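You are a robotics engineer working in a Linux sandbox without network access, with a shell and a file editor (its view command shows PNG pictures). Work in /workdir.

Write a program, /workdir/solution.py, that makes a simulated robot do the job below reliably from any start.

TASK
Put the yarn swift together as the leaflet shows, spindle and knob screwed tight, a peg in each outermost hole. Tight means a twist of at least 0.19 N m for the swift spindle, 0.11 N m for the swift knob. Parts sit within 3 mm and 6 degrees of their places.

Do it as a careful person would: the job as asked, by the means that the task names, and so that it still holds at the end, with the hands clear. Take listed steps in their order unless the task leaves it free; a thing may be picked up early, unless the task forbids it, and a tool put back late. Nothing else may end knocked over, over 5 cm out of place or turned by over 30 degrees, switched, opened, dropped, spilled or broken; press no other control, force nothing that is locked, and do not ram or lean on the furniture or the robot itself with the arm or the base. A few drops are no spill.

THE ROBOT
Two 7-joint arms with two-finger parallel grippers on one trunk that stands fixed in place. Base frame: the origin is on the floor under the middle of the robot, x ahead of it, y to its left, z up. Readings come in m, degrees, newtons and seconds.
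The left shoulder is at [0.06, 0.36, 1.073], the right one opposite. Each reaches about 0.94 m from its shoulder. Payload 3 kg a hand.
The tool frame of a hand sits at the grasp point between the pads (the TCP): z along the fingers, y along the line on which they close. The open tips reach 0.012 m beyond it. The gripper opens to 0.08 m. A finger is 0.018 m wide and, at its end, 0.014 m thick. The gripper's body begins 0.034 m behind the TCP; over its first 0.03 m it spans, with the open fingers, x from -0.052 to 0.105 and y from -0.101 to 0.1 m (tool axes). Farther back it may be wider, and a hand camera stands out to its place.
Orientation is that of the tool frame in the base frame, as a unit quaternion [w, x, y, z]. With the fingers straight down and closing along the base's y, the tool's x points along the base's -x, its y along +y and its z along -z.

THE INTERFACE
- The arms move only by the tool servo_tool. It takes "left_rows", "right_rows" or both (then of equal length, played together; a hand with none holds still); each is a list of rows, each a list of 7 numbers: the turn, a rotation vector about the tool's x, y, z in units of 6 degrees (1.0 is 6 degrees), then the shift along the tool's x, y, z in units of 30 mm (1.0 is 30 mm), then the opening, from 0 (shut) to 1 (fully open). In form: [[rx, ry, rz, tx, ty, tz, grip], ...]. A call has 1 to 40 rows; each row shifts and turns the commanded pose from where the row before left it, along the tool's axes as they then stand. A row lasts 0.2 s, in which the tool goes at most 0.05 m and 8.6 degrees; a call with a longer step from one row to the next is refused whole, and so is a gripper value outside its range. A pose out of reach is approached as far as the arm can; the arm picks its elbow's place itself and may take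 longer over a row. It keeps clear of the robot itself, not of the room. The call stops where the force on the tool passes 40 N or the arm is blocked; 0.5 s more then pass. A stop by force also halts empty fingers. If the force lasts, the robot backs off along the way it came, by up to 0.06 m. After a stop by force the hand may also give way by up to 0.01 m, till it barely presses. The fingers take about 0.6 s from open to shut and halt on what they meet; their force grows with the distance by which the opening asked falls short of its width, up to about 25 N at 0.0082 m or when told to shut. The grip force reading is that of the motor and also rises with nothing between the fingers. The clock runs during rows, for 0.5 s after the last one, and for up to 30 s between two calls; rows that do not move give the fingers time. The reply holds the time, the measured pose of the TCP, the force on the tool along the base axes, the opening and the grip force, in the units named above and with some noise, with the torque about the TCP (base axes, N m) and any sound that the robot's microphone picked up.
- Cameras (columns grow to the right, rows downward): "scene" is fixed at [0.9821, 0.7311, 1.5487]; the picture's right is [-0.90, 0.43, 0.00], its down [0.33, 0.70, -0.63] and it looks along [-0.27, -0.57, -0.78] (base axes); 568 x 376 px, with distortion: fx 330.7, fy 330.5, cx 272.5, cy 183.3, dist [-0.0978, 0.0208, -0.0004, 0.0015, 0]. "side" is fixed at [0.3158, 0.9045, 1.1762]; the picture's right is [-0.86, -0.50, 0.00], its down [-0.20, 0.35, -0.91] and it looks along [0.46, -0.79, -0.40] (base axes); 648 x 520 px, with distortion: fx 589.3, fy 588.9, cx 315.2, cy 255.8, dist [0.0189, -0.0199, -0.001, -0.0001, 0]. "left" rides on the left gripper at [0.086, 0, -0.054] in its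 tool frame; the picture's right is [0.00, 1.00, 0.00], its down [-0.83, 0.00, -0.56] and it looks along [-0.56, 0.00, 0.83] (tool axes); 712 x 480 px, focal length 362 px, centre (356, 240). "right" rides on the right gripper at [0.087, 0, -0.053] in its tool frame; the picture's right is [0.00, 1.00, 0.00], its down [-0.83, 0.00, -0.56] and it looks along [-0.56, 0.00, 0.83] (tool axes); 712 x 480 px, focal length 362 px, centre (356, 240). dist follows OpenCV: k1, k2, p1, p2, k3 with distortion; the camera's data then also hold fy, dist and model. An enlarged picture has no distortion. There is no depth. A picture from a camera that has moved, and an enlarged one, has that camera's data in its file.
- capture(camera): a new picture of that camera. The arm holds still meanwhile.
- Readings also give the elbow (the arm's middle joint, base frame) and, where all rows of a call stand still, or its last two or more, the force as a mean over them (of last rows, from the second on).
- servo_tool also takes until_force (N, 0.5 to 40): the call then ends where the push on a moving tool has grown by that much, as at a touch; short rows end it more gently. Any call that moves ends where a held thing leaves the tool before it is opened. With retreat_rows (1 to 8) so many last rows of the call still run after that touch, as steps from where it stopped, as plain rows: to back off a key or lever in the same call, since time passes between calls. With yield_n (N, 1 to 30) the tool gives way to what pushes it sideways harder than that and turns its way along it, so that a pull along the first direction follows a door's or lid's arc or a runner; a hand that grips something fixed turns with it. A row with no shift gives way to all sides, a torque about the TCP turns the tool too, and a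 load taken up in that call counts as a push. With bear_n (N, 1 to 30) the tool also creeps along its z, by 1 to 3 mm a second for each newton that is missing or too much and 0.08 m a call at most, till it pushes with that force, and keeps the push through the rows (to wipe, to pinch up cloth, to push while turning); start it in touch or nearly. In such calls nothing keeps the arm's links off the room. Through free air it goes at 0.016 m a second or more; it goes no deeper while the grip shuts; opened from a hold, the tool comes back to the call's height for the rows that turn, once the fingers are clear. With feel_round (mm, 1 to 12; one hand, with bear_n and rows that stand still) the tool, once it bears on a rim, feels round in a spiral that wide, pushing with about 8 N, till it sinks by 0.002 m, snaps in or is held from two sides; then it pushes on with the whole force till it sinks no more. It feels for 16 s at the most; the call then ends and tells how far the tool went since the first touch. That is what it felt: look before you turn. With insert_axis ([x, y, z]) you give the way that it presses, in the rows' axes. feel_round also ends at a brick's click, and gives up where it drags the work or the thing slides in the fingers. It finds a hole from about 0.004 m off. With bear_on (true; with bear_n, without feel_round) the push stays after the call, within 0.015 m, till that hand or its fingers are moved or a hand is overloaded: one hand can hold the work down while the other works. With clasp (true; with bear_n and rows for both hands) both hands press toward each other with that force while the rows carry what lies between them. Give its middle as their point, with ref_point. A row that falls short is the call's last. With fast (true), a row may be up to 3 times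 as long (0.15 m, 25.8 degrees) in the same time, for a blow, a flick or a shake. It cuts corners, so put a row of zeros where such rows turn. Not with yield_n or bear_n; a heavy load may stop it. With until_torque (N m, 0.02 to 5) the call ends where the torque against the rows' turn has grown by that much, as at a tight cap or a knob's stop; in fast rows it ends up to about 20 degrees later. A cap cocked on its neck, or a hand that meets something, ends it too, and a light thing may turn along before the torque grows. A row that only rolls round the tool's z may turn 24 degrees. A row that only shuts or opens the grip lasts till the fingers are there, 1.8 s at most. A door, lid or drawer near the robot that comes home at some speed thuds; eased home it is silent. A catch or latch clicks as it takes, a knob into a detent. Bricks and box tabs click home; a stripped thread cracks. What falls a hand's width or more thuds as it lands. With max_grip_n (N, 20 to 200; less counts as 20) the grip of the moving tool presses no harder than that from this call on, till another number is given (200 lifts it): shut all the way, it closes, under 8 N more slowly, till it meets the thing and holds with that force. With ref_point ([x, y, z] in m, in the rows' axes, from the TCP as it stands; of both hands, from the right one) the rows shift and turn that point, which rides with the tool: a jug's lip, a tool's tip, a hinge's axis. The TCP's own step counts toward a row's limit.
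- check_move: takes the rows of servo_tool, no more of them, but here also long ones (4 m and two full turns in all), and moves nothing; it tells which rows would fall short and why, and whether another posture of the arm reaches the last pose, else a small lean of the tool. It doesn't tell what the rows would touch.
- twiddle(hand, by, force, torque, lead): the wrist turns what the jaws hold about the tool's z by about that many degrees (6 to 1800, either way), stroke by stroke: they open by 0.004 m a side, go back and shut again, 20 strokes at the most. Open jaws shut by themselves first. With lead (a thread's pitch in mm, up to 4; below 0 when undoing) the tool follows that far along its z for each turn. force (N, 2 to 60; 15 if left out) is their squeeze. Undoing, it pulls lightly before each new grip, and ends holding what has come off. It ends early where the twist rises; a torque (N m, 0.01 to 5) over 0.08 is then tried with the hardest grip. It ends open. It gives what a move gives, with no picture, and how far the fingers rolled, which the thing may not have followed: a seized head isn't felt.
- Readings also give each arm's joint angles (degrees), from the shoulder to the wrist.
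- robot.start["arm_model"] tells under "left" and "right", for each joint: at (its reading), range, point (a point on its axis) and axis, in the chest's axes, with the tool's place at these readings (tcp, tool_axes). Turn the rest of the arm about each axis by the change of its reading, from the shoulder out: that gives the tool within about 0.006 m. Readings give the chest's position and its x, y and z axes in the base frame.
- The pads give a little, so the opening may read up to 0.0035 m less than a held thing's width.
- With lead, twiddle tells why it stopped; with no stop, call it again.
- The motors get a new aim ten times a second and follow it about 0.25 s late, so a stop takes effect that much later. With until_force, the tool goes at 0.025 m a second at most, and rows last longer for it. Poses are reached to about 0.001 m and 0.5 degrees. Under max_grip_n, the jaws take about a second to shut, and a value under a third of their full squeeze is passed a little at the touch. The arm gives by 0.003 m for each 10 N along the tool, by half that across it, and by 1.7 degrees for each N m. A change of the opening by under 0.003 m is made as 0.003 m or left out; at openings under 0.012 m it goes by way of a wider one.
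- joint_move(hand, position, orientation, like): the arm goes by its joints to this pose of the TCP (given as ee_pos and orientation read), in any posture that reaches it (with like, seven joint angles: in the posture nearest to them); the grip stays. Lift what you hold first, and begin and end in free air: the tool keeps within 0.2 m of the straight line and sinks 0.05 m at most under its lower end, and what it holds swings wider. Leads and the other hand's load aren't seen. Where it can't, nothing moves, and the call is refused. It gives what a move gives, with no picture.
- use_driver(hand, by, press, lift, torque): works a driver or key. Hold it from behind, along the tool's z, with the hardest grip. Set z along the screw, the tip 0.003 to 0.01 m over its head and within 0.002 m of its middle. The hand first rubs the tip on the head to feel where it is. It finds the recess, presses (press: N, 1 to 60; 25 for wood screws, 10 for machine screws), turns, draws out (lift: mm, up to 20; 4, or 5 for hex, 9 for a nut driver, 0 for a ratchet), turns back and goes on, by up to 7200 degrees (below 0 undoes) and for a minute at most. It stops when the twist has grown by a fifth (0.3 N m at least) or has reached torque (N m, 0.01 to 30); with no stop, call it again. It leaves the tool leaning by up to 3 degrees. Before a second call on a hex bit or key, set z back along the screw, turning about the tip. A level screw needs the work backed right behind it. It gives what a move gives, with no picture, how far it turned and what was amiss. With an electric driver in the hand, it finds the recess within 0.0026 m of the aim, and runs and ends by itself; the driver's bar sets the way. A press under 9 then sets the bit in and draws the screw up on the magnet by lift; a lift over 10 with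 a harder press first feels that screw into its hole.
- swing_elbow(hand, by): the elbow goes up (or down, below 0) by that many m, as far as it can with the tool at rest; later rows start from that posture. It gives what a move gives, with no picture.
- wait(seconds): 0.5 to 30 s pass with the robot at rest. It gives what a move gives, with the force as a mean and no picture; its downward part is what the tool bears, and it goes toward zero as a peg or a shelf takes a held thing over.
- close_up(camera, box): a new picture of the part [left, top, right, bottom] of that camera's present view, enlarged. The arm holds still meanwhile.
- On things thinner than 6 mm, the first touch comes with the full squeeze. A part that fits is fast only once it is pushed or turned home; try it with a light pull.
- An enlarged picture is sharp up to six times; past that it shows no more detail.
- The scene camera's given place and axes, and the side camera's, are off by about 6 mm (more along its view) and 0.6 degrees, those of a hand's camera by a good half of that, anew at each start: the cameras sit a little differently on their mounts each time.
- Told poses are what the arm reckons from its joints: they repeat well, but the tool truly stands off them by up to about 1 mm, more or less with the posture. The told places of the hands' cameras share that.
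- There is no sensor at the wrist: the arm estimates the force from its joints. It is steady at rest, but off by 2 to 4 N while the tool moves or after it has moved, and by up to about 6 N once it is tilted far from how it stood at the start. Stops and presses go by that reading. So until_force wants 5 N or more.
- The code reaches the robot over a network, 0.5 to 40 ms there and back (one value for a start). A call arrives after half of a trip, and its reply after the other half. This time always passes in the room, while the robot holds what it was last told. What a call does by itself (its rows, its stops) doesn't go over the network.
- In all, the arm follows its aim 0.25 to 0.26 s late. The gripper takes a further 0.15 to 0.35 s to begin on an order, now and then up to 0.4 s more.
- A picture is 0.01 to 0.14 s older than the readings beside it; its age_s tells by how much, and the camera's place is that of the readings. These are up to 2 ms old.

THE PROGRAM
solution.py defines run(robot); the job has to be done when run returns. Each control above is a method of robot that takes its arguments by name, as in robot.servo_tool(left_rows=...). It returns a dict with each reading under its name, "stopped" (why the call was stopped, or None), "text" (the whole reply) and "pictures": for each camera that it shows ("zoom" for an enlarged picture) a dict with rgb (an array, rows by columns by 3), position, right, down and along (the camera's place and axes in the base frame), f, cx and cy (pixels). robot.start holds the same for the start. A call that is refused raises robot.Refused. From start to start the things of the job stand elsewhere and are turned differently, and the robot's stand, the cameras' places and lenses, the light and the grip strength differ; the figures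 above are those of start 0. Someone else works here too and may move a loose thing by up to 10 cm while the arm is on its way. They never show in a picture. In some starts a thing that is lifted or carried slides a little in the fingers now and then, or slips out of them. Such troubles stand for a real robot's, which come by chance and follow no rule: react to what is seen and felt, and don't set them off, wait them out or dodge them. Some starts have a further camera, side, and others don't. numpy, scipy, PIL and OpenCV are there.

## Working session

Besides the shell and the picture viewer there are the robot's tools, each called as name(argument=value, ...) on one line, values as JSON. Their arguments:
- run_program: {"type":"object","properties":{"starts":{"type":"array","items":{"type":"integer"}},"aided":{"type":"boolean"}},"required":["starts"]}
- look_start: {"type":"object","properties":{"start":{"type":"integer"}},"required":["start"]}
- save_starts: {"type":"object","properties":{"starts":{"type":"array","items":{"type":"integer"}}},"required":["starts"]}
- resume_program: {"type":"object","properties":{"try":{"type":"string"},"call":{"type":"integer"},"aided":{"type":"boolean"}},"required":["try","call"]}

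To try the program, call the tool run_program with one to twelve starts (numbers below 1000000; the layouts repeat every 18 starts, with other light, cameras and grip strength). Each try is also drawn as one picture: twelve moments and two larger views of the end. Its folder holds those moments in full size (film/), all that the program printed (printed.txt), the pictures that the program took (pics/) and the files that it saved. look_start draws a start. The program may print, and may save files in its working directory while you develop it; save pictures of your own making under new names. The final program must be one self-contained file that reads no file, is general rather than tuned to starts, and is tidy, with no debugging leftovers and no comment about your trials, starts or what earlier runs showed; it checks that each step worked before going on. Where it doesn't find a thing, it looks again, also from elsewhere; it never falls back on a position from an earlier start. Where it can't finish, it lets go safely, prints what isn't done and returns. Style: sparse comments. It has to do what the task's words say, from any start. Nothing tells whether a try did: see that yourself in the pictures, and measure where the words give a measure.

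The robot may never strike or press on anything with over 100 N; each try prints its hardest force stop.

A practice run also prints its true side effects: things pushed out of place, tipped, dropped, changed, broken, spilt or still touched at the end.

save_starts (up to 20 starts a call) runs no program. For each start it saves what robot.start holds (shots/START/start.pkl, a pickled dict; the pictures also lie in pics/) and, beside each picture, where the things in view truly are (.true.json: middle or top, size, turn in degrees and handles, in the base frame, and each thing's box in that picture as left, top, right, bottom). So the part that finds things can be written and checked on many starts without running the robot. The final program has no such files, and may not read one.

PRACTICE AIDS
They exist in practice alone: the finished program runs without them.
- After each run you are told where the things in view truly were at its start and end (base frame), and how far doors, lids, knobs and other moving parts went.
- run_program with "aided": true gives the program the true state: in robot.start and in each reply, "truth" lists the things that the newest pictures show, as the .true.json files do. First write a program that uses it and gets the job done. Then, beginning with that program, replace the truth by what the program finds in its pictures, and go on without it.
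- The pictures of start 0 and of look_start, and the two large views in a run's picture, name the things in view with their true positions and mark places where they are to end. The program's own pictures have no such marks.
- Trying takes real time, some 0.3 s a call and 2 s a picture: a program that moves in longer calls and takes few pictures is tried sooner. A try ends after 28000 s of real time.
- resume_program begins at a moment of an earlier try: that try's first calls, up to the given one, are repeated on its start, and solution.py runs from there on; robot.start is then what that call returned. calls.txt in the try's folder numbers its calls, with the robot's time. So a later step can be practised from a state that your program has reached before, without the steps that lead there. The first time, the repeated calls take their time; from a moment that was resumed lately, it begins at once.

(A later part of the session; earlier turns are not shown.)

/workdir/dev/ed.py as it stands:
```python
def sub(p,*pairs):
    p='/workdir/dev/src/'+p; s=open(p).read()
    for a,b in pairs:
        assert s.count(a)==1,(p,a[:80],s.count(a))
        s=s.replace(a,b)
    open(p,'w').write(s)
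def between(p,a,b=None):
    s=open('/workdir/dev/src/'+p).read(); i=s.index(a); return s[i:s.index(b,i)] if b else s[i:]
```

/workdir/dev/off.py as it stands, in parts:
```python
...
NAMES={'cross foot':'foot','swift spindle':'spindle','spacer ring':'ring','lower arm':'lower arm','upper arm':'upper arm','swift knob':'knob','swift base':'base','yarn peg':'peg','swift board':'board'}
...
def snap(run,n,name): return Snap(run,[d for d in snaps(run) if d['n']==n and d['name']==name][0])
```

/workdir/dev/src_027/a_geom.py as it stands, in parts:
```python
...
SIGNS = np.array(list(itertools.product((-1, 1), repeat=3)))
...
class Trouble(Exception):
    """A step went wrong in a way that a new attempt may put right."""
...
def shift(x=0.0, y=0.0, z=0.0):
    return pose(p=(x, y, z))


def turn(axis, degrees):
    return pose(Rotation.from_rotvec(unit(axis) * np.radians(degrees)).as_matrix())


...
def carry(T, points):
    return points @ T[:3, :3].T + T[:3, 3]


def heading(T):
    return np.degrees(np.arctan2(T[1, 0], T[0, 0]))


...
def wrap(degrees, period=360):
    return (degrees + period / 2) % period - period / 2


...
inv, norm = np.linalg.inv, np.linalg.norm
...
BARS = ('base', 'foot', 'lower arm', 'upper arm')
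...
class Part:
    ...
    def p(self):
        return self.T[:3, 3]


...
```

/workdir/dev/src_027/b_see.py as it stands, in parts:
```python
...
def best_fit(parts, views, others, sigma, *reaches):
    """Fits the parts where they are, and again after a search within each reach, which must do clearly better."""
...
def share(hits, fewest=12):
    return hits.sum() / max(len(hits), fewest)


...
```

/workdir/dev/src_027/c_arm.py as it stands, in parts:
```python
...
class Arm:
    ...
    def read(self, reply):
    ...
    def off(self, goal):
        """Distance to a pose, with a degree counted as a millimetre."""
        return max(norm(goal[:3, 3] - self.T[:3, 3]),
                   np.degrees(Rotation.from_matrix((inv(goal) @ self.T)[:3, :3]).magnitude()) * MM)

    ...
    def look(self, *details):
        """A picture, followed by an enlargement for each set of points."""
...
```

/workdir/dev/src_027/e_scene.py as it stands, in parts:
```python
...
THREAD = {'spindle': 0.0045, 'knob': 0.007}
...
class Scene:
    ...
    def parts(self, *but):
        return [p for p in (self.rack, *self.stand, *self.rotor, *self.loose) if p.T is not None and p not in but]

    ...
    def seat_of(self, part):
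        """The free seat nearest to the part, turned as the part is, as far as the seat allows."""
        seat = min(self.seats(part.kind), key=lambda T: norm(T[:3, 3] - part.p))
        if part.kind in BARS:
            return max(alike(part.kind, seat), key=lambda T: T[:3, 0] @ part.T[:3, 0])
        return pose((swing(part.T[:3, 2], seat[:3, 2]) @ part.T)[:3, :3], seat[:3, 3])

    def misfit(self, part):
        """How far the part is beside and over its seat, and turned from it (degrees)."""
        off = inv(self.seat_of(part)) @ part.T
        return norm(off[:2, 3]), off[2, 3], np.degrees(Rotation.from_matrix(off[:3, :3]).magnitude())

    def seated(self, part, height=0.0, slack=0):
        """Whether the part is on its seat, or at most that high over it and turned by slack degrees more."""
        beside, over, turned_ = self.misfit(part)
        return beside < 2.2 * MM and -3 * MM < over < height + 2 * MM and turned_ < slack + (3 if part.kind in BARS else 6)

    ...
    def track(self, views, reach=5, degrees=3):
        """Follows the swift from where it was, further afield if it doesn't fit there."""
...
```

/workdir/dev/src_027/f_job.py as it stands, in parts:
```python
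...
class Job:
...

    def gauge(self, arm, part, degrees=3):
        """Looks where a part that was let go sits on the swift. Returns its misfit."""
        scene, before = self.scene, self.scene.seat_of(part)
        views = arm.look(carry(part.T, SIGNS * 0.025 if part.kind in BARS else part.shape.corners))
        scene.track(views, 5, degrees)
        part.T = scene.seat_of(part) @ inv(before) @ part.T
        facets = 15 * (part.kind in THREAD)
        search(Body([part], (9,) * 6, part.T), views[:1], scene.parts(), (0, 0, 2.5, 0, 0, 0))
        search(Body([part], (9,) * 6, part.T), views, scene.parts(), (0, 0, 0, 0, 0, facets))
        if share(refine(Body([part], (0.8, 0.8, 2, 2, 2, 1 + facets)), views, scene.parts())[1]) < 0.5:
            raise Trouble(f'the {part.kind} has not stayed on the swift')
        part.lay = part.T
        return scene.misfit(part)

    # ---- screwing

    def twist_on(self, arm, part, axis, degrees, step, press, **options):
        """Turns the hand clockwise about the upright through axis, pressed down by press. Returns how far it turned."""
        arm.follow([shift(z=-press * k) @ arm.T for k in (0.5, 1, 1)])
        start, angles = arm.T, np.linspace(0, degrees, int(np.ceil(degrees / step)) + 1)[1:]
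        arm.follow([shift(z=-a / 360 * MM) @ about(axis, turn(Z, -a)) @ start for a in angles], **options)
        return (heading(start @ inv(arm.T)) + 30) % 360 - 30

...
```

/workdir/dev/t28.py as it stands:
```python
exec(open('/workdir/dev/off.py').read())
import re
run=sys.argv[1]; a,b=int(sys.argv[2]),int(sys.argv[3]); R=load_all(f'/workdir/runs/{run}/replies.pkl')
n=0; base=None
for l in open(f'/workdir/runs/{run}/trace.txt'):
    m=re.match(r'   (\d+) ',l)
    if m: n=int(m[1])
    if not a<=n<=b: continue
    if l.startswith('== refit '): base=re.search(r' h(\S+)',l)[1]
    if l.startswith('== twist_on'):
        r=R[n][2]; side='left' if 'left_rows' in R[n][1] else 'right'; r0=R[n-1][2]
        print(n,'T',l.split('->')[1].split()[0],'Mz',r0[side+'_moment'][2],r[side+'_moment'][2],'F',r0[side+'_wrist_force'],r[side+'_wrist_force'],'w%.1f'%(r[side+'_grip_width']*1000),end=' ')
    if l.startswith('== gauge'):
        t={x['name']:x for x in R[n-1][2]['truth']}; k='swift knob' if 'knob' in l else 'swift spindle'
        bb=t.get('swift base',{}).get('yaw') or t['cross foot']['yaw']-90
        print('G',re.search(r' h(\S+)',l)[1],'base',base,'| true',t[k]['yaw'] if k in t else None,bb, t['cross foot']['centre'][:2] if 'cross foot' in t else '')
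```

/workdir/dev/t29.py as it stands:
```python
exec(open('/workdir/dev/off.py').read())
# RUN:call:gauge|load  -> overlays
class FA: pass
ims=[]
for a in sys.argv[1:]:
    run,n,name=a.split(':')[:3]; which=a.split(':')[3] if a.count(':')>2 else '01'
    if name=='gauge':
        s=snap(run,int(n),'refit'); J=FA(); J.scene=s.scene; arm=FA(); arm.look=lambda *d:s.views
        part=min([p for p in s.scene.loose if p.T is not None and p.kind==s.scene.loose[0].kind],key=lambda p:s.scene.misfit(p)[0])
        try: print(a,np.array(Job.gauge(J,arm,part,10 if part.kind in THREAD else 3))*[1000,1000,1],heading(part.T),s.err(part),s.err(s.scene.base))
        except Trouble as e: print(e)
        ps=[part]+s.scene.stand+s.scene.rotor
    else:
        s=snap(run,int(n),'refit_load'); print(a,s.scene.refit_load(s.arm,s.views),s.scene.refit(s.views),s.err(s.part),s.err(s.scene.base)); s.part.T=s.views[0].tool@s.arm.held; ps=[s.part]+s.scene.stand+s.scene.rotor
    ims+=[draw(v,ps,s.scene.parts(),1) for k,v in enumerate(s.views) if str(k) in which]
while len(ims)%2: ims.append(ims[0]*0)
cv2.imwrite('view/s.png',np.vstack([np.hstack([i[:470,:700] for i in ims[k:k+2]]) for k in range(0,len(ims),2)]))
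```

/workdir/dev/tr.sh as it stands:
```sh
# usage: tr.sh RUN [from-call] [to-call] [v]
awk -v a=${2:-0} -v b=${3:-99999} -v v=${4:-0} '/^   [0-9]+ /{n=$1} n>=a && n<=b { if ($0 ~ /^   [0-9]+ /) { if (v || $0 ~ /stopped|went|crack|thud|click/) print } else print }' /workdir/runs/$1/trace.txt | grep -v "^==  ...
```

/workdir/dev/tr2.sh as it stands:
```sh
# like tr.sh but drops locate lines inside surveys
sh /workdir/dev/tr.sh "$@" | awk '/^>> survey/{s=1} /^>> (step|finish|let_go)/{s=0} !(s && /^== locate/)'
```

```bash
cd /workdir; cat > dev/t32.py <<'E'
exec(open('/workdir/dev/off.py').read())
import re,time
from multiprocessing import Pool
# all gauges of the runs, against the truth
class FA: pass
def one(a):
    run,n,kind=a
    s=snap(run,n,'refit'); J=FA(); J.scene=s.scene; arm=FA(); arm.look=lambda *d:s.views
    part=min([p for p in s.scene.loose if p.T is not None and p.kind==kind],key=lambda p:s.scene.misfit(p)[0])
    try: m=np.array(Job.gauge(J,arm,part,10 if part.kind in THREAD else 3))*[1000,1000,1]
    except Trouble as e: return run,n,kind,str(e)
    t=[x for x in s.d['truth'] if NAMES.get(x['name'])==kind]
    if not t: return run,n,kind,'no truth'
    t=min(t,key=lambda x:norm(np.array(x['centre'])-part.p))
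    seat={'foot':740,'spindle':773,'ring':775,'lower arm':794,'upper arm':794,'knob':815,'peg':835}[kind]
    return run,n,kind,(m,t['centre'][2]*1000-seat,wrap(heading(part.T)-t['yaw'],30) if kind in THREAD else 0,s.scene.seated(part))
jobs=[]; kinds=sys.argv[1].split(',')
for run in sys.argv[2:]:
    n=0
    for l in open(f'/workdir/runs/{run}/trace.txt'):
        m=re.match(r'   (\d+) ',l)
        if m: n=int(m[1])
        m=re.match(r'== gauge +\w+ ([a-z ]+)\[',l)
        if m and m[1].split()[0] in kinds: jobs.append((run,n,m[1]))
with Pool(2) as P: out=P.map(one,jobs,chunksize=8)
F=[];H=[]
for run,n,kind,r in out:
    if isinstance(r,str): print(run,n,kind,r); continue
    m,h,f,ok=r; F.append(f); H.append(m[1]-h)
    if kind not in THREAD or abs(f)>3.5 or abs(m[1]-h)>1.3: print(run,n,kind,np.round(m,1),'true h %.0f facet err %.1f'%(h,f),ok)
F=np.abs(F); print(len(F),'facet err median %.1f, >3.5: %d, >6: %d'%(np.median(F),(F>3.5).sum(),(F>6).sum()),'height err %.2f +- %.2f'%(np.mean(H),np.std(H)))
E
R="027_start0 027_start2 027_start16 027_start12 027_start11 027_start7"; time python3 dev/t32.py spindle,knob $R; python3 dev/t32.py foot,ring,lower,upper $R
```

```text
027_start0 92 spindle [0.2 4.1 0.3] true h 4 facet err 14.5 False
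027_start0 104 spindle [0.2 4.  0.3] true h 4 facet err 14.9 False
027_start0 114 spindle [0.2 3.9 0.3] true h 4 facet err -14.8 False
027_start0 124 spindle [0.2 3.3 0.2] true h 3 facet err -14.7 False
027_start0 136 spindle [0.1 2.6 0.1] true h 2 facet err -14.9 False
027_start0 146 spindle [0.1 1.7 0.1] true h 2 facet err 15.0 True
027_start0 158 spindle [0.2 1.1 0.3] true h 1 facet err 14.9 True
027_start0 169 spindle [0.1 0.9 0.3] true h 1 facet err 14.9 True
027_start0 181 spindle [0.2 1.1 0.3] true h 1 facet err -14.7 True
027_start0 193 spindle [0.2 1.  0.2] true h 1 facet err -14.7 True
027_start0 205 spindle [0.2 0.9 0.2] true h 1 facet err 14.9 True
027_start0 215 spindle [0.2 0.4 0.3] true h 0 facet err -14.7 True
027_start0 225 spindle [ 0.2 -0.   0.2] true h 0 facet err 14.7 True
027_start0 235 spindle [ 0.1 -0.1  0.2] true h 0 facet err -15.0 True
027_start0 247 spindle [ 0.3 -0.2  0.3] true h 0 facet err 14.5 True
027_start0 257 spindle [ 0.2 -0.1  0.4] true h 0 facet err 14.3 True
027_start0 262 spindle [ 0.3 -0.2  0.4] true h 0 facet err 14.6 True
027_start0 273 spindle [0.4 0.1 0.4] true h 0 facet err 14.9 True
027_start0 277 spindle [0.4 0.  0.4] true h 0 facet err 14.9 True
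027_start0 288 spindle [0.4 0.  0.3] true h 0 facet err -14.8 True
027_start0 474 knob [0.6 5.7 0.4] true h 6 facet err 14.7 False
027_start0 486 knob [0.4 5.8 0.3] true h 6 facet err 14.6 False
027_start0 498 knob [0.7 5.  0.4] true h 5 facet err 14.5 False
027_start0 508 knob [0.4 4.4 0.3] true h 4 facet err -14.7 False
027_start0 517 knob [0.7 3.8 0.5] true h 4 facet err -14.8 False
027_start0 527 knob [0.5 3.7 0.4] true h 4 facet err 14.6 False
027_start0 537 knob [0.5 3.7 0.5] true h 4 facet err 15.0 False
027_start0 549 knob [0.6 2.9 0.4] true h 3 facet err -14.8 False
027_start0 561 knob [0.6 2.2 0.5] true h 2 facet err -14.7 False
027_start0 573 knob [0.6 1.5 0.4] true h 2 facet err 14.9 True
027_start0 583 knob [0.6 0.8 0.5] true h 1 facet err -15.0 True
027_start0 593 knob [0.5 0.5 0.5] true h 1 facet err -14.6 True
027_start0 603 knob [0.7 0.5 0.4] true h 1 facet err -14.7 True
027_start0 613 knob [0.5 0.3 0.4] true h 0 facet err 14.8 True
027_start0 624 knob [ 0.9 -0.4  0.5] true h 0 facet err 14.9 True
027_start0 634 knob [ 0.9 -0.6  0.5] true h 0 facet err 14.8 True
027_start0 646 knob [1.8 0.5 0.2] true h 0 facet err -7.2 True
027_start2 123 spindle [0.1 3.7 0.2] true h 4 facet err 14.6 False
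027_start2 147 spindle [0.3 4.2 0.3] true h 4 facet err 14.7 False
027_start2 159 spindle [0.1 3.3 0. ] true h 3 facet err 14.6 False
027_start2 170 spindle [0.1 2.5 0.1] true h 2 facet err -14.7 False
027_start2 181 spindle [0.2 1.7 0.1] true h 2 facet err -14.6 True
027_start2 192 spindle [0.  1.1 0.2] true h 1 facet err -14.8 True
027_start2 202 spindle [0.  0.7 0.2] true h 1 facet err -14.7 True
027_start2 211 spindle [0.1 0.5 0.1] true h 1 facet err 15.0 True
027_start2 223 spindle [ 0.  -0.2  0.1] true h 0 facet err 14.8 True
027_start2 235 spindle [ 0.2 -0.6  0.6] true h 0 facet err 14.6 True
027_start2 244 spindle [0.3 0.  0.2] true h 0 facet err 14.7 True
027_start2 256 spindle [ 0.3 -0.1  0.2] true h 0 facet err 14.2 True
027_start2 268 spindle [ 0.3 -0.2  0.2] true h 0 facet err -14.5 True
027_start2 273 spindle [0.6 0.5 0.3] true h 0 facet err -14.8 True
027_start2 284 spindle [0.3 0.1 0.1] true h 0 facet err 14.9 True
027_start2 288 spindle [0.4 0.2 0.1] true h 0 facet err 15.0 True
027_start2 299 spindle [0.3 0.1 0.1] true h 0 facet err -15.0 True
027_start2 420 knob [0.3 5.4 0.1] true h 5 facet err 14.7 False
027_start2 430 knob [0.6 4.7 0.1] true h 5 facet err 14.5 False
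027_start2 440 knob [0.2 4.8 0.1] true h 5 facet err 14.6 False
027_start2 451 knob [0.5 4.  0.1] true h 4 facet err -14.6 False
027_start2 461 knob [0.4 3.5 0.1] true h 3 facet err 14.5 False
027_start2 470 knob [0.3 3.6 0.2] true h 3 facet err 14.6 False
027_start2 480 knob [0.3 3.4 0.1] true h 3 facet err 14.9 False
027_start2 492 knob [0.7 3.2 0.1] true h 3 facet err -14.9 False
027_start2 502 knob [0.3 2.6 0.2] true h 3 facet err 14.8 False
027_start2 514 knob [0.7 2.  0.2] true h 2 facet err 14.9 True
027_start2 524 knob [0.5 2.1 0.2] true h 2 facet err -14.7 False
027_start2 534 knob [0.6 1.3 0.1] true h 1 facet err 14.5 True
027_start2 546 knob [0.3 1.4 0.2] true h 1 facet err -14.7 True
027_start2 555 knob [0.2 1.2 0.2] true h 1 facet err 14.4 True
027_start2 565 knob [0.4 1.3 0.2] true h 1 facet err -14.9 True
027_start2 575 knob [0.2 1.1 0.2] true h 1 facet err -14.9 True
027_start2 587 knob [0.7 0.9 0.2] true h 1 facet err 14.8 True
027_start2 599 knob [0.5 1.1 0.2] true h 1 facet err 14.9 True
027_start2 609 knob [0.4 0.9 0.2] true h 1 facet err -14.9 True
027_start2 621 knob [0.4 1.  0.2] true h 1 facet err -15.0 True
027_start2 631 knob [0.2 0.2 0.2] true h 0 facet err -14.8 True
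027_start2 643 knob [0.5 0.2 0.3] true h 0 facet err -14.7 True
027_start2 667 knob [0.2 0.2 0.3] true h 0 facet err -14.7 True
027_start2 682 knob [0.5 0.2 0.3] true h 0 facet err -14.9 True
027_start2 694 knob [1.5 0.1 0.5] true h 0 facet err 14.8 True
027_start2 706 knob [0.2 0.1 0.1] true h 0 facet err -14.9 True
027_start2 718 knob [ 1.5 -0.7  0.7] true h 0 facet err 14.7 True
027_start16 90 spindle [0.3 4.1 0.3] true h 4 facet err -14.7 False
027_start16 102 spindle [0.2 3.5 0.2] true h 3 facet err 14.6 False
027_start16 114 spindle [0.1 3.5 0.2] true h 3 facet err 14.9 False
027_start16 125 spindle [0.1 2.6 0.2] true h 3 facet err 14.9 False
027_start16 135 spindle [0.1 2.1 0.2] true h 2 facet err -14.5 False
027_start16 146 spindle [0.1 1.5 0.1] true h 2 facet err 14.8 True
027_start16 156 spindle [0.1 1.6 0.2] true h 1 facet err 15.0 True
027_start16 168 spindle [0.1 0.9 0.2] true h 1 facet err -15.0 True
027_start16 180 spindle [0.1 0.1 0.3] true h 0 facet err 14.5 True
027_start16 192 spindle [ 0.1 -0.2  0.2] true h 0 facet err -14.4 True
027_start16 204 spindle [ 0.1 -0.2  0.2] true h 0 facet err -14.3 True
027_start16 214 spindle [ 0.2 -0.1  0.3] true h 0 facet err -15.0 True
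027_start16 223 spindle [ 0.2 -0.2  0.4] true h 0 facet err -14.9 True
027_start16 228 spindle [0.5 0.2 0.3] true h 0 facet err -14.9 True
027_start16 239 spindle [ 0.4 -0.2  0.3] true h 0 facet err -14.7 True
027_start16 243 spindle [0.4 0.1 0.2] true h 0 facet err -14.7 True
027_start16 254 spindle [0.4 0.2 0.2] true h 0 facet err 14.6 True
027_start16 372 knob [0.6 5.1 0.4] true h 5 facet err -14.8 False
027_start16 383 knob [0.8 4.4 0.3] true h 5 facet err 14.7 False
027_start16 393 knob [0.7 4.5 0.3] true h 5 facet err 14.9 False
027_start16 405 knob [0.6 4.5 0.4] true h 5 facet err -14.4 False
027_start16 415 knob [0.9 4.2 0.4] true h 5 facet err 14.9 False
027_start16 427 knob [0.8 4.3 0.3] true h 5 facet err 14.8 False
027_start16 436 knob [0.6 4.4 0.3] true h 5 facet err -14.8 False
027_start16 446 knob [0.7 3.8 0.3] true h 4 facet err -14.7 False
027_start16 458 knob [0.7 3.5 0.5] true h 3 facet err -14.6 False
027_start16 468 knob [0.6 3.3 0.3] true h 3 facet err -14.6 False
027_start16 480 knob [0.6 2.6 0.3] true h 3 facet err -14.6 False
027_start16 490 knob [0.8 1.4 0.4] true h 2 facet err -14.9 True
027_start16 501 knob [0.6 1.1 0.3] true h 1 facet err 14.6 True
027_start16 512 knob [0.6 0.9 0.4] true h 1 facet err -14.5 True
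027_start16 524 knob [0.7 1.  0.3] true h 1 facet err -14.4 True
027_start16 534 knob [0.5 0.2 0.3] true h 0 facet err -14.4 True
027_start16 544 knob [0.5 0.1 0.4] true h 0 facet err 14.8 True
027_start16 553 knob [0.3 0.3 0.3] true h 0 facet err 14.9 True
027_start16 564 knob [0.5 0.2 0.4] true h 0 facet err -14.5 True
027_start16 576 knob [ 0.5 -0.1  0.3] true h 0 facet err 14.9 True
027_start16 587 knob [ 0.5 -0.   0.3] true h 0 facet err 15.0 True
027_start16 599 knob [ 0.1 -0.1  0.2] true h 0 facet err -14.6 True
027_start16 623 knob [0.5 0.  0.3] true h 0 facet err -14.5 True
027_start16 638 knob [ 1.  -0.1  0.5] true h 0 facet err 14.7 True
027_start16 648 knob [0.5 0.1 0.3] true h 0 facet err -14.7 True
027_start16 658 knob [ 0.7 -0.1  0.4] true h 0 facet err 14.9 True
027_start16 670 knob [0.1 0.3 0.2] true h 0 facet err -14.9 True
027_start16 680 knob [ 0.8 -0.1  0.4] true h 0 facet err -14.7 True
027_start16 690 knob [0.5 0.6 0.5] true h 0 facet err 14.7 True
027_start12 125 spindle [0.2 3.5 0.3] true h 4 facet err 15.0 False
027_start12 135 spindle [0.2 3.3 0.3] true h 4 facet err -14.9 False
027_start12 145 spindle [0.1 3.4 0.2] true h 4 facet err -14.9 False
027_start12 155 spindle [0.2 3.3 0.2] true h 4 facet err 14.7 False
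027_start12 164 spindle [0.1 3.4 0.3] true h 4 facet err 14.7 False
027_start12 175 spindle [0.2 2.6 0.2] true h 3 facet err -14.9 False
027_start12 186 spindle [0.1 2.  0.3] true h 2 facet err -15.0 False
027_start12 198 spindle [0.2 1.6 0.3] true h 2 facet err 14.8 True
027_start12 209 spindle [0.1 1.6 0.2] true h 2 facet err -14.8 True
027_start12 220 spindle [0.3 1.5 0.3] true h 2 facet err 14.4 True
027_start12 229 spindle [0.1 1.5 0.2] true h 2 facet err 14.3 True
027_start12 239 spindle [0.2 1.3 0.3] true h 2 facet err 14.6 True
027_start12 249 spindle [0.1 1.3 0.2] true h 2 facet err 14.6 True
027_start12 261 spindle [0.3 1.1 0.4] true h 1 facet err 15.0 True
027_start12 273 spindle [0.1 1.1 0.2] true h 1 facet err 15.0 True
027_start12 284 spindle [0.2 0.4 0.4] true h 1 facet err 14.5 True
027_start12 295 spindle [0.1 0.2 0.3] true h 0 facet err -14.9 True
027_start12 304 spindle [0.2 0.2 0.2] true h 0 facet err -14.4 True
027_start12 316 spindle [ 0.1 -0.4  0.3] true h 0 facet err 14.4 True
027_start12 326 spindle [ 0.1 -0.7  0.4] true h 0 facet err 14.9 True
027_start12 335 spindle [ 0.1 -0.4  0.3] true h 0 facet err 14.6 True
027_start12 345 spindle [ 0.  -0.5  0.3] true h 0 facet err 14.5 True
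027_start12 369 spindle [0.3 0.2 0.1] true h 0 facet err 14.6 True
027_start12 381 spindle [ 0.1 -0.4  0.3] true h 0 facet err -14.9 True
027_start12 391 spindle [ 0.1 -0.5  0.3] true h 0 facet err 14.9 True
027_start12 396 spindle [0.7 0.5 0.3] true h 0 facet err -14.7 True
027_start12 407 spindle [0.5 0.5 0.1] true h 0 facet err 14.9 True
027_start12 411 spindle [0.7 0.5 0.2] true h 0 facet err 15.0 True
027_start12 422 spindle [ 0.4 -0.   0.2] true h 0 facet err 14.9 True
027_start12 542 knob [0.3 5.7 0.1] true h 5 facet err -14.7 False
027_start12 553 knob [1.4 3.8 0.3] true h 5 facet err 14.8 False
027_start12 564 knob [0.2 5.6 0.1] true h 5 facet err 14.8 False
027_start12 574 knob [0.2 5.1 0.1] true h 5 facet err 14.4 False
027_start12 583 knob [0.2 5.2 0.1] true h 5 facet err -14.9 False
027_start12 595 knob [0.3 4.4 0.2] true h 4 facet err -14.9 False
027_start12 604 knob [0.3 3.8 0.1] true h 3 facet err 14.4 False
027_start12 616 knob [1.1 1.3 0.3] true h 3 facet err 14.6 True
027_start12 628 knob [0.8 0.8 0.4] true h 2 facet err 14.7 True
027_start12 638 knob [0.  2.3 0.1] true h 2 facet err 14.7 False
027_start12 647 knob [0.3 2.1 0.1] true h 2 facet err 14.6 False
027_start12 659 knob [0.2 1.5 0.2] true h 1 facet err 14.8 True
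027_start12 669 knob [0.1 0.7 0.1] true h 0 facet err 14.8 True
027_start12 681 knob [0.2 0.4 0.1] true h 0 facet err 14.5 True
027_start12 693 knob [0.1 0.4 0. ] true h 0 facet err -14.7 True
027_start12 703 knob [2.  0.  0.5] true h 0 facet err 14.6 True
027_start12 739 knob [0.3 0.6 0.1] true h 0 facet err 14.6 True
027_start12 752 knob [0.2 0.2 0.1] true h 0 facet err 14.6 True
027_start12 762 knob [1.  0.2 0.2] true h 0 facet err 14.4 True
027_start11 106 spindle [0.1 3.9 0.2] true h 4 facet err -14.8 False
027_start11 116 spindle [0.  3.1 0.1] true h 3 facet err -14.8 False
027_start11 128 spindle [0.2 2.3 0.2] true h 2 facet err -14.4 False
027_start11 138 spindle [1.5 1.7 0.1] true h 2 facet err -14.8 True
027_start11 148 spindle [1.6 1.1 0.2] true h 1 facet err -14.1 True
027_start11 158 spindle [1.6 0.3 0.1] true h 0 facet err -14.7 True
027_start11 168 spindle [ 0.9 -0.3  0.1] true h 0 facet err -14.5 True
027_start11 178 spindle [ 1.6 -0.1  0.3] true h 0 facet err 14.7 True
027_start11 188 spindle [ 1.4 -0.2  0.3] true h 0 facet err -14.5 True
027_start11 193 spindle [ 1.6 -0.2  0.9] true h 0 facet err -14.3 True
027_start11 204 spindle [ 1.3 -0.1  0.5] true h 0 facet err -14.7 True
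027_start11 208 spindle [ 1.5 -0.2  0.5] true h 0 facet err -14.8 True
027_start11 219 spindle [1.3 0.  0.3] true h 0 facet err -14.8 True
027_start11 375 knob [0.1 5.4 0.1] true h 5 facet err -14.9 False
027_start11 387 knob [0.7 5.3 0.3] true h 5 facet err -14.7 False
027_start11 397 knob [0.1 5.2 0.1] true h 5 facet err -14.6 False
027_start11 407 knob [0.6 5.1 0.3] true h 5 facet err -14.9 False
027_start11 416 knob [0.1 5.1 0.2] true h 5 facet err -14.7 False
027_start11 426 knob [0.6 4.3 0.3] true h 4 facet err -14.5 False
027_start11 437 knob [0.1 3.7 0.1] true h 4 facet err -14.6 False
027_start11 446 knob [0.6 3.6 0.3] true h 4 facet err -14.6 False
027_start11 458 knob [0.  3.6 0.1] true h 4 facet err -14.7 False
027_start11 470 knob [0.1 3.6 0.1] true h 4 facet err 14.9 False
027_start11 480 knob [0.4 3.5 0.2] true h 3 facet err -14.7 False
027_start11 490 knob [0.2 3.2 0.1] true h 3 facet err -14.8 False
027_start11 500 knob [0.6 3.2 0.2] true h 3 facet err -14.9 False
027_start11 510 knob [0.1 2.5 0.1] true h 2 facet err 15.0 False
027_start11 520 knob [0.6 1.8 0.3] true h 2 facet err -14.3 True
027_start11 530 knob [0.2 1.5 0.1] true h 1 facet err 14.9 True
027_start11 540 knob [0.  1.4 0.1] true h 1 facet err -14.3 True
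027_start11 550 knob [0.1 0.9 0.1] true h 1 facet err -14.7 True
027_start11 561 knob [0.5 0.9 0.2] true h 1 facet err -14.4 True
027_start11 572 knob [0.2 0.1 0.1] true h 0 facet err -14.3 True
027_start11 582 knob [0.2 0.1 0.1] true h 0 facet err -14.6 True
027_start11 594 knob [0.3 0.1 0.1] true h 0 facet err -14.6 True
027_start11 618 knob [0.2 0.1 0.1] true h 0 facet err -14.5 True
027_start11 630 knob [0.3 0.2 0.1] true h 0 facet err -14.3 True
027_start11 642 knob [0.1 0.  0.1] true h 0 facet err -14.4 True
027_start7 127 spindle [0.1 3.6 0.2] true h 4 facet err -14.8 False
027_start7 137 spindle [0.1 2.9 0.1] true h 3 facet err -14.9 False
027_start7 146 spindle [0.1 2.3 0.3] true h 2 facet err -14.6 False
027_start7 157 spindle [0.1 1.5 0.2] true h 2 facet err -14.6 True
027_start7 169 spindle [0.1 0.8 0.2] true h 1 facet err -14.8 True
027_start7 181 spindle [0.3 0.4 0.2] true h 1 facet err -14.8 True
027_start7 193 spindle [0.1 0.6 0.3] true h 1 facet err -14.8 True
027_start7 203 spindle [ 0.7 -0.3  0.3] true h 0 facet err 14.6 True
027_start7 213 spindle [ 0.2 -0.5  0.3] true h 0 facet err 14.7 True
027_start7 223 spindle [ 0.2 -0.4  0.6] true h 0 facet err 14.6 True
027_start7 233 spindle [ 0.3 -0.4  0.3] true h 0 facet err -14.7 True
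027_start7 243 spindle [ 0.2 -0.4  0.4] true h 0 facet err 14.9 True
027_start7 248 spindle [0.7 0.3 0.5] true h 0 facet err 15.0 True
027_start7 259 spindle [0.4 0.1 0.3] true h 0 facet err -14.7 True
027_start7 263 spindle [0.5 0.4 0.4] true h 0 facet err -14.7 True
027_start7 274 spindle [0.4 0.1 0.2] true h 0 facet err -14.6 True
230 facet err median 14.7, >3.5: 229, >6: 229 height err -0.04 +- 0.37
027_start0 44 foot [1.3 0.3 1.6] true h 0 facet err 0.0 True
027_start0 340 ring [0.6 0.1 0.2] true h 0 facet err 0.0 True
027_start0 386 lower arm [0.5 0.3 0.3] true h 0 facet err 0.0 True
027_start0 442 upper arm [0.7 0.6 0.6] true h 0 facet err 0.0 True
027_start2 67 foot [1.4 0.4 0.7] true h 0 facet err 0.0 True
027_start2 328 ring [0.6 0.1 0.2] true h 0 facet err 0.0 True
027_start2 357 lower arm [0.7 0.3 0.4] true h 0 facet err 0.0 True
027_start2 388 upper arm [0.7 0.7 0.5] true h 0 facet err 0.0 True
027_start16 59 foot [0.6 1.8 0.3] true h 0 facet err 0.0 True
027_start16 283 ring [ 0.3 -0.1  0.2] true h 0 facet err 0.0 True
027_start16 311 lower arm [0.3 0.4 0.4] true h 0 facet err 0.0 True
027_start16 339 upper arm [0.7 0.1 0.9] true h 0 facet err 0.0 True
027_start12 58 foot [0.4 2.8 1.8] true h 0 facet err 0.0 False
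027_start12 452 ring [0.1 0.  0.2] true h 0 facet err 0.0 True
027_start12 482 lower arm [0.6 0.7 0.4] true h 0 facet err 0.0 True
027_start12 510 upper arm [0.7 0.4 0.7] true h 0 facet err 0.0 True
027_start11 45 foot [0.7 0.4 0.7] true h 0 facet err 0.0 True
027_start11 249 ring [ 0.5 -0.   0.3] true h 0 facet err 0.0 True
027_start11 299 lower arm [0.3 0.2 0.4] true h 0 facet err 0.0 True
027_start11 329 upper arm [0.7 0.3 0.4] true h 0 facet err 0.0 True
027_start7 62 foot [0.3 2.2 1.6] true h 0 facet err 0.0 False
027_start7 304 ring [0.6 0.  0.1] true h 0 facet err 0.0 True
027_start7 332 lower arm [0.5 0.6 0.2] true h 0 facet err 0.0 True
027_start7 380 upper arm [0.6 0.1 0.7] true h 0 facet err 0.0 True
24 facet err median 0.0, >3.5: 0, >6: 0 height err 0.53 +- 0.71
real	3m9.587s
user	4m36.301s
sys	0m4.607s
```

```bash
cd /workdir; sed -i "s/wrap(heading(part.T)-t\['yaw'\],30)/wrap(heading(part.T)-t['yaw']+15,30)/; s/if kind not in THREAD or abs(f)>3.5 or abs(m\[1\]-h)>1.3:/if abs(f)>2 or abs(m[1]-h)>1.2 or m[0]>1.7:/" dev/t32.py; W=200 sh dev/tr2.sh 027_start12 700 720 | cut -c1-200; python3 dev/t29.py 027_start0:646:gauge 027_start12:715:gauge 2>&1 | tail -5
```

```text
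== refit base[766.1 170.6 740.2] h74.2 l0.5 err[2.1 0.6 0.2] spin-6.1 5 10 -> 0.7855
== gauge left knob[764.8 171.3 815.2] h178.6 l0.0 err[0.8 1.3 0.2] 10 -> (0.002035 7.728e-06 0.4959)
== twist_on left knob[764.8 171.3 815.2] h178.6 l0.0 err[-2.2 0.3 0.2] 15 3 0.0025 -> 14.51
== refit base[767.9 171. 740.4] h64.9 l0.2 err[0.9 -0. 0.4] spin-5.8 5 10 -> 0.7626
!! gauge: the knob has not stayed on the swift
!! screw: the knob has not stayed on the swift
!! step: the knob has not stayed on the swift
>> let_go [715 t955.3] 
>> survey [717 t959.4] 
027_start0:646:gauge [1.829 0.458 0.177] 28.761340100775186 [ 0.009 -1.15   0.228] [ 1.144 -0.571 -0.241]
the knob has not stayed on the swift
```

View /workdir/view/s.png

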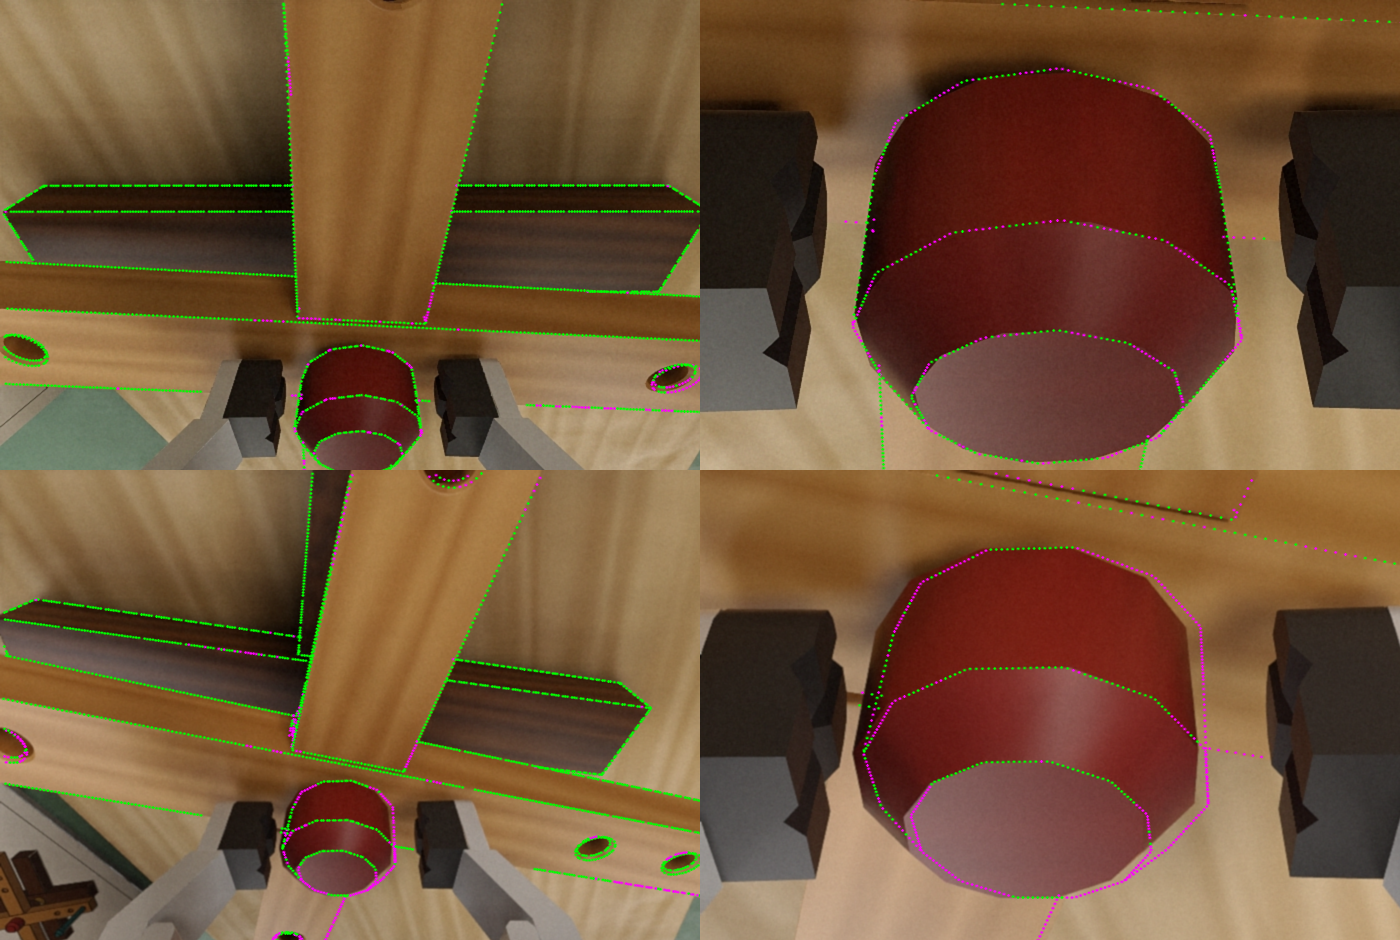

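```bash
cd /workdir; cat > /tmp/e1.py <<'E'
exec(open('/workdir/dev/ed.py').read())
old=between('f_job.py','    def gauge(self','    # ---- screwing')
sub('f_job.py',(old,'''    def gauge(self, arm, part, degrees=3):
        """Looks where a part that was let go sits on the swift. Returns its height over its seat."""
        scene, height = self.scene, self.scene.misfit(part)[1]
        views = arm.look(carry(part.T, SIGNS * 0.025 if part.kind in BARS else part.shape.corners))
        scene.track(views, 5, degrees)
        seat, facets, best = scene.seat_of(part) @ shift(z=height), 15 * (part.kind in THREAD), (0.0, None)
        sigma = (1, 1, 0.7, 0.5, 0.5, 1) if part.kind in BARS else (1, 1, 1.5, 1.5, 1.5, 1 + facets)
        for turned_ in (0, 10, -10) if facets else (0,):
            part.T = seat @ turn(Z, turned_)
            score = share(best_fit([part], views, scene.parts(), sigma, (2.5, 2.5, 3, 0, 0, 0)))
            best = max(best, (score, part.T), key=lambda b: b[0])
        if best[0] < 0.5:
            raise Trouble(f'the {part.kind} has not stayed on the swift')
        part.T = part.lay = best[1]
        return scene.misfit(part)[1]

'''))
E
python3 /tmp/e1.py; sed -i 's/try: m=np.array(Job.gauge(J,arm,part,10 if part.kind in THREAD else 3))\*\[1000,1000,1\]/try: Job.gauge(J,arm,part,10 if part.kind in THREAD else 3); m=np.array(s.scene.misfit(part))*[1000,1000,1]/' dev/t32.py
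sed -i "s/m=re.match(r'== gauge +\\\\w+ (\[a-z \]+)\\\\\[',l)/m=re.match(r'== gauge +\\\\w+ ([a-z ]+)\\\\[',l) or re.match(r'!! gauge: the (\\\\w+)',l)/" dev/t32.py; grep -n "gauge" dev/t32.py
R="027_start0 027_start2 027_start16 027_start12 027_start11 027_start7"; python3 dev/t32.py foot,ring,lower,upper,peg $R; time python3 dev/t32.py spindle,knob 027_start0 027_start12 027_start11 
```

```text
4:# all gauges of the runs, against the truth
10:    try: Job.gauge(J,arm,part,10 if part.kind in THREAD else 3); m=np.array(s.scene.misfit(part))*[1000,1000,1]
23:        m=re.match(r'== gauge +\w+ ([a-z ]+)\[',l) or re.match(r'!! gauge: the (\w+)',l)
027_start0 676 peg [ 1.5 -3.   1.1] true h 0 facet err 0.0 True
027_start0 724 peg [ 2.  -1.9  1.2] true h 1 facet err 0.0 True
027_start0 766 peg [ 1.7 -1.   1. ] true h 0 facet err 0.0 True
027_start2 748 peg [ 1.  -1.5  0.5] true h 0 facet err 0.0 True
027_start2 776 peg [ 1.9 -3.4  1. ] true h 0 facet err 0.0 False
027_start2 838 peg [ 1.8 -3.3  1.1] true h 0 facet err 0.0 False
027_start2 901 peg [ 2.1 -2.2  1.3] true h -1 facet err 0.0 True
027_start16 59 foot [0.6 1.7 0.2] true h 0 facet err 0.0 True
027_start16 751 peg [ 1.7 -2.7  0.8] true h -1 facet err 0.0 True
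027_start16 796 peg [ 1.6 -2.8  1.1] true h 0 facet err 0.0 True
027_start12 793 peg [ 1.2 -2.3  1. ] true h 0 facet err 0.0 True
027_start12 823 peg [ 1.4 -1.4  0.3] true h 1 facet err 0.0 True
027_start11 672 peg [ 1.8 -1.8  0.6] true h 0 facet err 0.0 True
027_start11 754 peg [ 1.8 -1.6  0.7] true h 0 facet err 0.0 True
43 facet err median 0.0, >3.5: 0, >6: 0 height err -0.59 +- 1.24
027_start12 553 knob [1.4 3.8 0.3] true h 5 facet err -0.2 False
027_start12 616 knob [1.1 1.3 0.3] true h 3 facet err -0.4 True
027_start12 703 knob [2.  0.  0.5] true h 0 facet err -0.4 True
027_start11 193 spindle [ 1.8 -0.2  0.8] true h 0 facet err 0.6 True
124 facet err median 0.3, >3.5: 0, >6: 0 height err -0.05 +- 0.41
real	2m8.515s
user	2m53.492s
sys	0m2.223s
```

```bash
cd /workdir; python3 dev/t28.py 027_start16 360 700 | cut -c1-130
```

```text
366 T 255 Mz -0.05 -0.1 F [-3.9, 0.7, 4.0] [0.5, 1.1, 2.0] w29.0 G -83.8 base 82.7 | true 51.0 -97.0 [0.751, 0.175]
377 T 192.3 Mz -0.1 0.0 F [-1.0, 0.1, 2.3] [-0.2, -1.9, -0.8] w28.3 G 83.7 base 82.8 | true -141.0 -97.0 [0.75, 0.176]
387 T 14.74 Mz -0.16 -0.03 F [-1.4, 0.4, 4.5] [-1.6, 2.4, 2.6] w28.3 G 68.9 base 82.7 | true -156.0 -97.0 [0.75, 0.176]
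399 T 17.27 Mz -0.1 -0.02 F [0.0, 0.7, 2.0] [0.0, 0.2, 0.3] w29.2 G 51.6 base 82.8 | true -174.0 -97.0 [0.75, 0.176]
409 T 14.82 Mz -0.16 -0.07 F [-2.3, 1.1, 2.8] [-3.0, 0.6, 4.4] w28.3 G 36.9 base 82.8 | true 172.0 -97.0 [0.75, 0.176]
421 T 9.262 Mz -0.14 -0.01 F [-3.1, -0.5, 2.8] [1.1, 1.5, -0.9] w28.3 G 27.8 base 82.8 | true 163.0 -97.0 [0.749, 0.176]
430 T 14.77 Mz -0.09 -0.08 F [-1.3, 1.0, 3.3] [-2.0, 1.1, 2.6] w28.3 G 13.2 base 82.8 | true 148.0 -97.0 [0.75, 0.176]
440 T 254.9 Mz -0.1 -0.05 F [-1.0, 2.1, 1.7] [-0.9, 2.1, 2.4] w28.3 G 118.3 base 82.7 | true -107.0 -97.0 [0.749, 0.176]
452 T 214.8 Mz -0.09 0.03 F [-0.9, 0.7, 1.5] [-0.2, -1.2, -0.3] w28.3 G -96.6 base 82.7 | true 38.0 -97.0 [0.749, 0.176]
462 T 14.95 Mz -0.03 -0.06 F [-1.9, 0.6, 2.7] [3.1, -1.4, 1.6] w28.3 G -111.6 base 82.7 | true 23.0 -97.0 [0.749, 0.176]
474 T 255 Mz -0.1 0.02 F [-2.7, -1.5, 2.6] [-4.5, -0.3, 0.6] w29.2 G -6.6 base 82.7 | true 128.0 -97.0 [0.748, 0.177]
484 T 255.2 Mz -0.06 -0.11 F [-1.1, 0.7, 2.2] [-4.2, -0.2, 1.8] w28.3 G 98.1 base 82.8 | true -127.0 -97.0 [0.748, 0.177]
495 T 255.3 Mz -0.03 -0.06 F [-1.7, 0.1, 2.7] [-3.1, -1.6, 1.5] w28.3 G -157.4 base 82.7 | true -22.0 -97.0 [0.748, 0.178]
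506 T 31.08 Mz -0.17 -0.08 F [-0.2, 0.4, 2.0] [1.2, -0.1, -0.9] w28.3 G 171.5 base 82.7 | true -54.0 -97.0 [0.747, 0.178]
518 T 14.91 Mz -0.12 -0.12 F [-0.7, 1.2, 3.7] [-2.0, 1.3, 4.3] w29.2 G 156.6 base 82.6 | true -69.0 -97.0 [0.747, 0.178]
528 T 254.9 Mz 0.04 -0.04 F [-2.0, 1.7, 3.7] [-3.9, 0.1, 2.2] w29.2 G -98.4 base 82.7 | true 36.0 -97.0 [0.746, 0.178]
538 T 55.46 Mz -0.18 -0.02 F [-2.4, 2.4, 3.2] [0.4, 0.9, -2.4] w29.2 G -154.2 base 82.7 | true -19.0 -97.0 [0.745, 0.178]
547 T 14.94 Mz -0.01 -0.04 F [-1.6, 0.8, 2.6] [-1.7, 1.1, 1.2] w28.3 G -169.1 base 82.6 | true -34.0 -97.0 [0.745, 0.178]
558 T 4.29 Mz -0.06 -0.1 F [-2.1, 1.9, 2.8] [0.5, 0.3, -1.4] w28.3 G -173.5 base 82.6 | true -39.0 -98.0 [0.745, 0.178]
570 T 14.54 Mz -0.03 0.12 F [-0.9, 1.3, 2.9] [-1.1, 2.3, 3.1] w28.3 G 171.9 base 82.6 | true -53.0 -98.0 [0.744, 0.179]
581 T 1.629 Mz -0.06 -0.08 F [-2.2, -0.4, 3.4] [-0.1, -1.3, -1.8] w29.0 G 177.0 base 82.6 | true -48.0 -98.0 [0.744, 0.179]
593 T 14.41 Mz -0.18 0.36 F [0.0, 1.0, 2.1] [0.6, 1.3, 1.3] w28.3 G 163.4 base 76.8 | true -62.0 -103.0 [0.743, 0.179]
G 163.5 base 76.7 | true -62.0 -103.0 [0.743, 0.179]
632 T 0.8256 Mz -0.03 -0.08 F [-0.6, 2.7, 2.9] [-1.9, 0.1, -1.1] w29.0 G 168.7 base 76.6 | true -56.0 -103.0 [0.742, 0.179]
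642 T 14.13 Mz -0.09 0.31 F [-0.1, 2.1, 4.7] [-1.6, 0.4, 2.3] w29.0 G 133.3 base 76.7 | true -62.0 -103.0 [0.741, 0.18]
652 T 0.2524 Mz 0.01 -0.1 F [-0.2, 3.0, 2.4] [0.4, -0.8, -2.0] w29.0 G 138.9 base 76.7 | true -56.0 -103.0 [0.74, 0.18]
664 T 14.22 Mz 0.0 0.18 F [-0.9, 0.2, 2.7] [-0.6, 0.5, 1.6] w29.0 G 103.1 base 76.7 | true -62.0 -103.0 [0.74, 0.18]
674 T 2.039 Mz -0.06 -0.16 F [-0.4, 1.3, 2.7] [0.9, 1.5, -1.2] w29.2 G 106.3 base 76.6 | true -59.0 -103.0 [0.739, 0.18]
684 T 14.34 Mz -0.11 0.16 F [-1.0, 2.5, 1.7] [0.0, -0.6, 3.0] w29.0 G 102.7 base 76.5 | true -62.0 -103.0 [0.739, 0.18]
```

```bash
cd /workdir; grep -l "slipped out" runs/*/trace.txt; for r in 027_start11 027_start0; do n=$(grep -n "slipped out" runs/$r/trace.txt | head -1 | cut -d: -f1); sed -n "$((n-9)),$((n+1))p" runs/$r/trace.txt | cut -c1-330; echo; done
```

```text
runs/027_start0/trace.txt
runs/027_start11/trace.txt
== locate peg[ 875.8 -162.3  773.5] h0.2 l0.7 err[ 0.8 -0.3 -0.5] 0.96
== route  peg[ 875.8 -162.3  773.5] h0.2 l0.7 err[ 0.8 -0.3 -0.5]  False -> right c2.2 grip[ 0.  0. 20.] t-25 roll-0 seat=True  cpu0.0
   772 servo_t R2 p[875.8,-162.4,823.3] F[0.1,0.7,1.0] M[-0.36,0.03,0.02] w26.2/0.1 q[4,65,16,63,-33,33,33] t1094.0  | 
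   773 servo_t R6 p[875.5,-162.4,802.0] F[0.0,0.8,2.2] M[-0.4,0.02,0.07] w26.2/0.2 q[5,67,15,61,-34,31,33] t1095.7 until_force=8 | 
   774 servo_t R3 p[875.9,-162.3,794.0] F[-0.4,0.9,1.3] M[-0.43,0.05,0.16] w26.2/0.2 q[5,68,14,60,-34,31,33] t1096.8 until_force=8 | 
   775 servo_t R2 p[875.9,-162.3,794.1] F[-0.4,1.0,1.4] M[-0.41,0.06,0.16] w13.1/34.0 q[5,68,14,60,-34,31,33] t1098.3  | 
   776 servo_t R4 p[875.9,-162.7,848.2] F[0.7,-0.4,0.2] M[-0.11,0.09,0.09] w13.1/34.0 q[2,62,18,64,-35,34,33] t1099.6  | 
>> mate [776 t1099.6]  right<peg[ 875.8 -162.7  827.6] h0.1 l0.2 err[ 0.8  0.3 -0.4]> 
   777 servo_t R16 p[783.6,-60.0,866.7] F[0.4,-0.2,1.7] M[-0.29,0.01,0.14] w0.0/24.9 q[15,49,11,82,-39,34,61] t1101.7  | stopped in row 7 (right hand): the held thing left the tool; the commanded pose is now the measured one
!! mate: the peg slipped out of the fingers
!! step: the peg slipped out of the fingers

   388 servo_t L1 p[805.5,491.7,799.3] F[-1.2,-3.0,0.7] M[0.28,-0.03,-0.1] w43.7/0.2 q[7,62,-26,67,28,57,-22] t561.4  | 
   389 capture camera=left pic#86
== locate upper arm[755.1 492.6 738.4] h-0.0 l0.0 err[-0.9 -0.4  0.4] 0.94
== route  upper arm[755.1 492.6 738.4] h-0.0 l0.0 err[-0.9 -0.4  0.4]  False -> left c2.6 grip[50.   0.   5.5] t0 roll-0 seat=True  cpu0.2
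   390 servo_t L2 p[804.7,492.1,774.0] F[-0.4,-0.1,1.1] M[-0.03,-0.2,-0.02] w43.7/0.0 q[6,64,-25,66,28,55,-22] t562.9  | 
   391 servo_t L6 p[805.8,494.0,752.1] F[0.6,-0.6,0.3] M[0.0,-0.07,0.01] w43.7/0.0 q[5,67,-24,64,28,54,-22] t564.6 until_force=8 | 
   392 servo_t L3 p[805.2,490.9,743.8] F[-0.7,0.2,-0.3] M[-0.17,-0.09,0.1] w43.7/0.1 q[5,68,-24,65,29,53,-22] t565.8 until_force=8 | 
   393 servo_t L2 p[805.1,491.3,743.5] F[-0.7,-0.1,-1.1] M[-0.07,-0.06,-0.04] w32.0/24.4 q[5,68,-24,65,29,53,-22] t567.1  | 
   394 servo_t L4 p[805.5,491.4,797.7] F[-1.3,-1.0,-0.2] M[0.11,-0.24,-0.04] w21.8/0.1 q[8,62,-27,68,29,56,-23] t568.5  | stopped in row 4 (left hand): the held thing left the tool; the commanded pose is now the measured one
!! fetch: the upper arm slipped out of the fingers
!! step: the upper arm slipped out of the fingers
```

```bash
cd /workdir; ls runs/027_start11/ runs/027_start11/film | head -40; python3 - <<'E'
import cv2,numpy as np,glob
ims=[cv2.imread(f'shots/{s}/pics/000_scene.png') for s in (0,5,11,15)]
ims=[cv2.resize(i,(700,464)) for i in ims]
cv2.imwrite('view/s.png',np.vstack([np.hstack(ims[:2]),np.hstack(ims[2:])]))
import json
for s in (0,5,11,15):
    t=json.load(open(glob.glob(f'shots/{s}/pics/*scene.true.json')[0]))['things']
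    print(s,[(x['name'],x.get('centre') or x.get('top'),x.get('size')) for x in t if x['name'] not in ('yarn peg','cross foot','swift spindle','spacer ring','lower arm','upper arm','swift knob','swift base')])
E
```

```text
runs/027_start11/:
calls.txt
film
film.png
pics
printed.txt
replies.pkl
snaps.pkl
solution.py
trace.txt

runs/027_start11/film:
00_0s.png
01_48s.png
02_88s.png
03_126s.png
04_185s.png
05_281s.png
06_397s.png
07_558s.png
08_768s.png
09_907s.png
10_1064s.png
11_1192s.png
0 [('swift board', [0.755, 0.168, 0.73], [0.74, 0.39, 0.021])]
5 [('swift board', [0.755, 0.168, 0.73], [0.74, 0.39, 0.021])]
11 [('swift board', [0.755, 0.168, 0.73], [0.74, 0.39, 0.021])]
15 [('swift board', [0.755, 0.218, 0.73], [0.74, 0.39, 0.021])]
```

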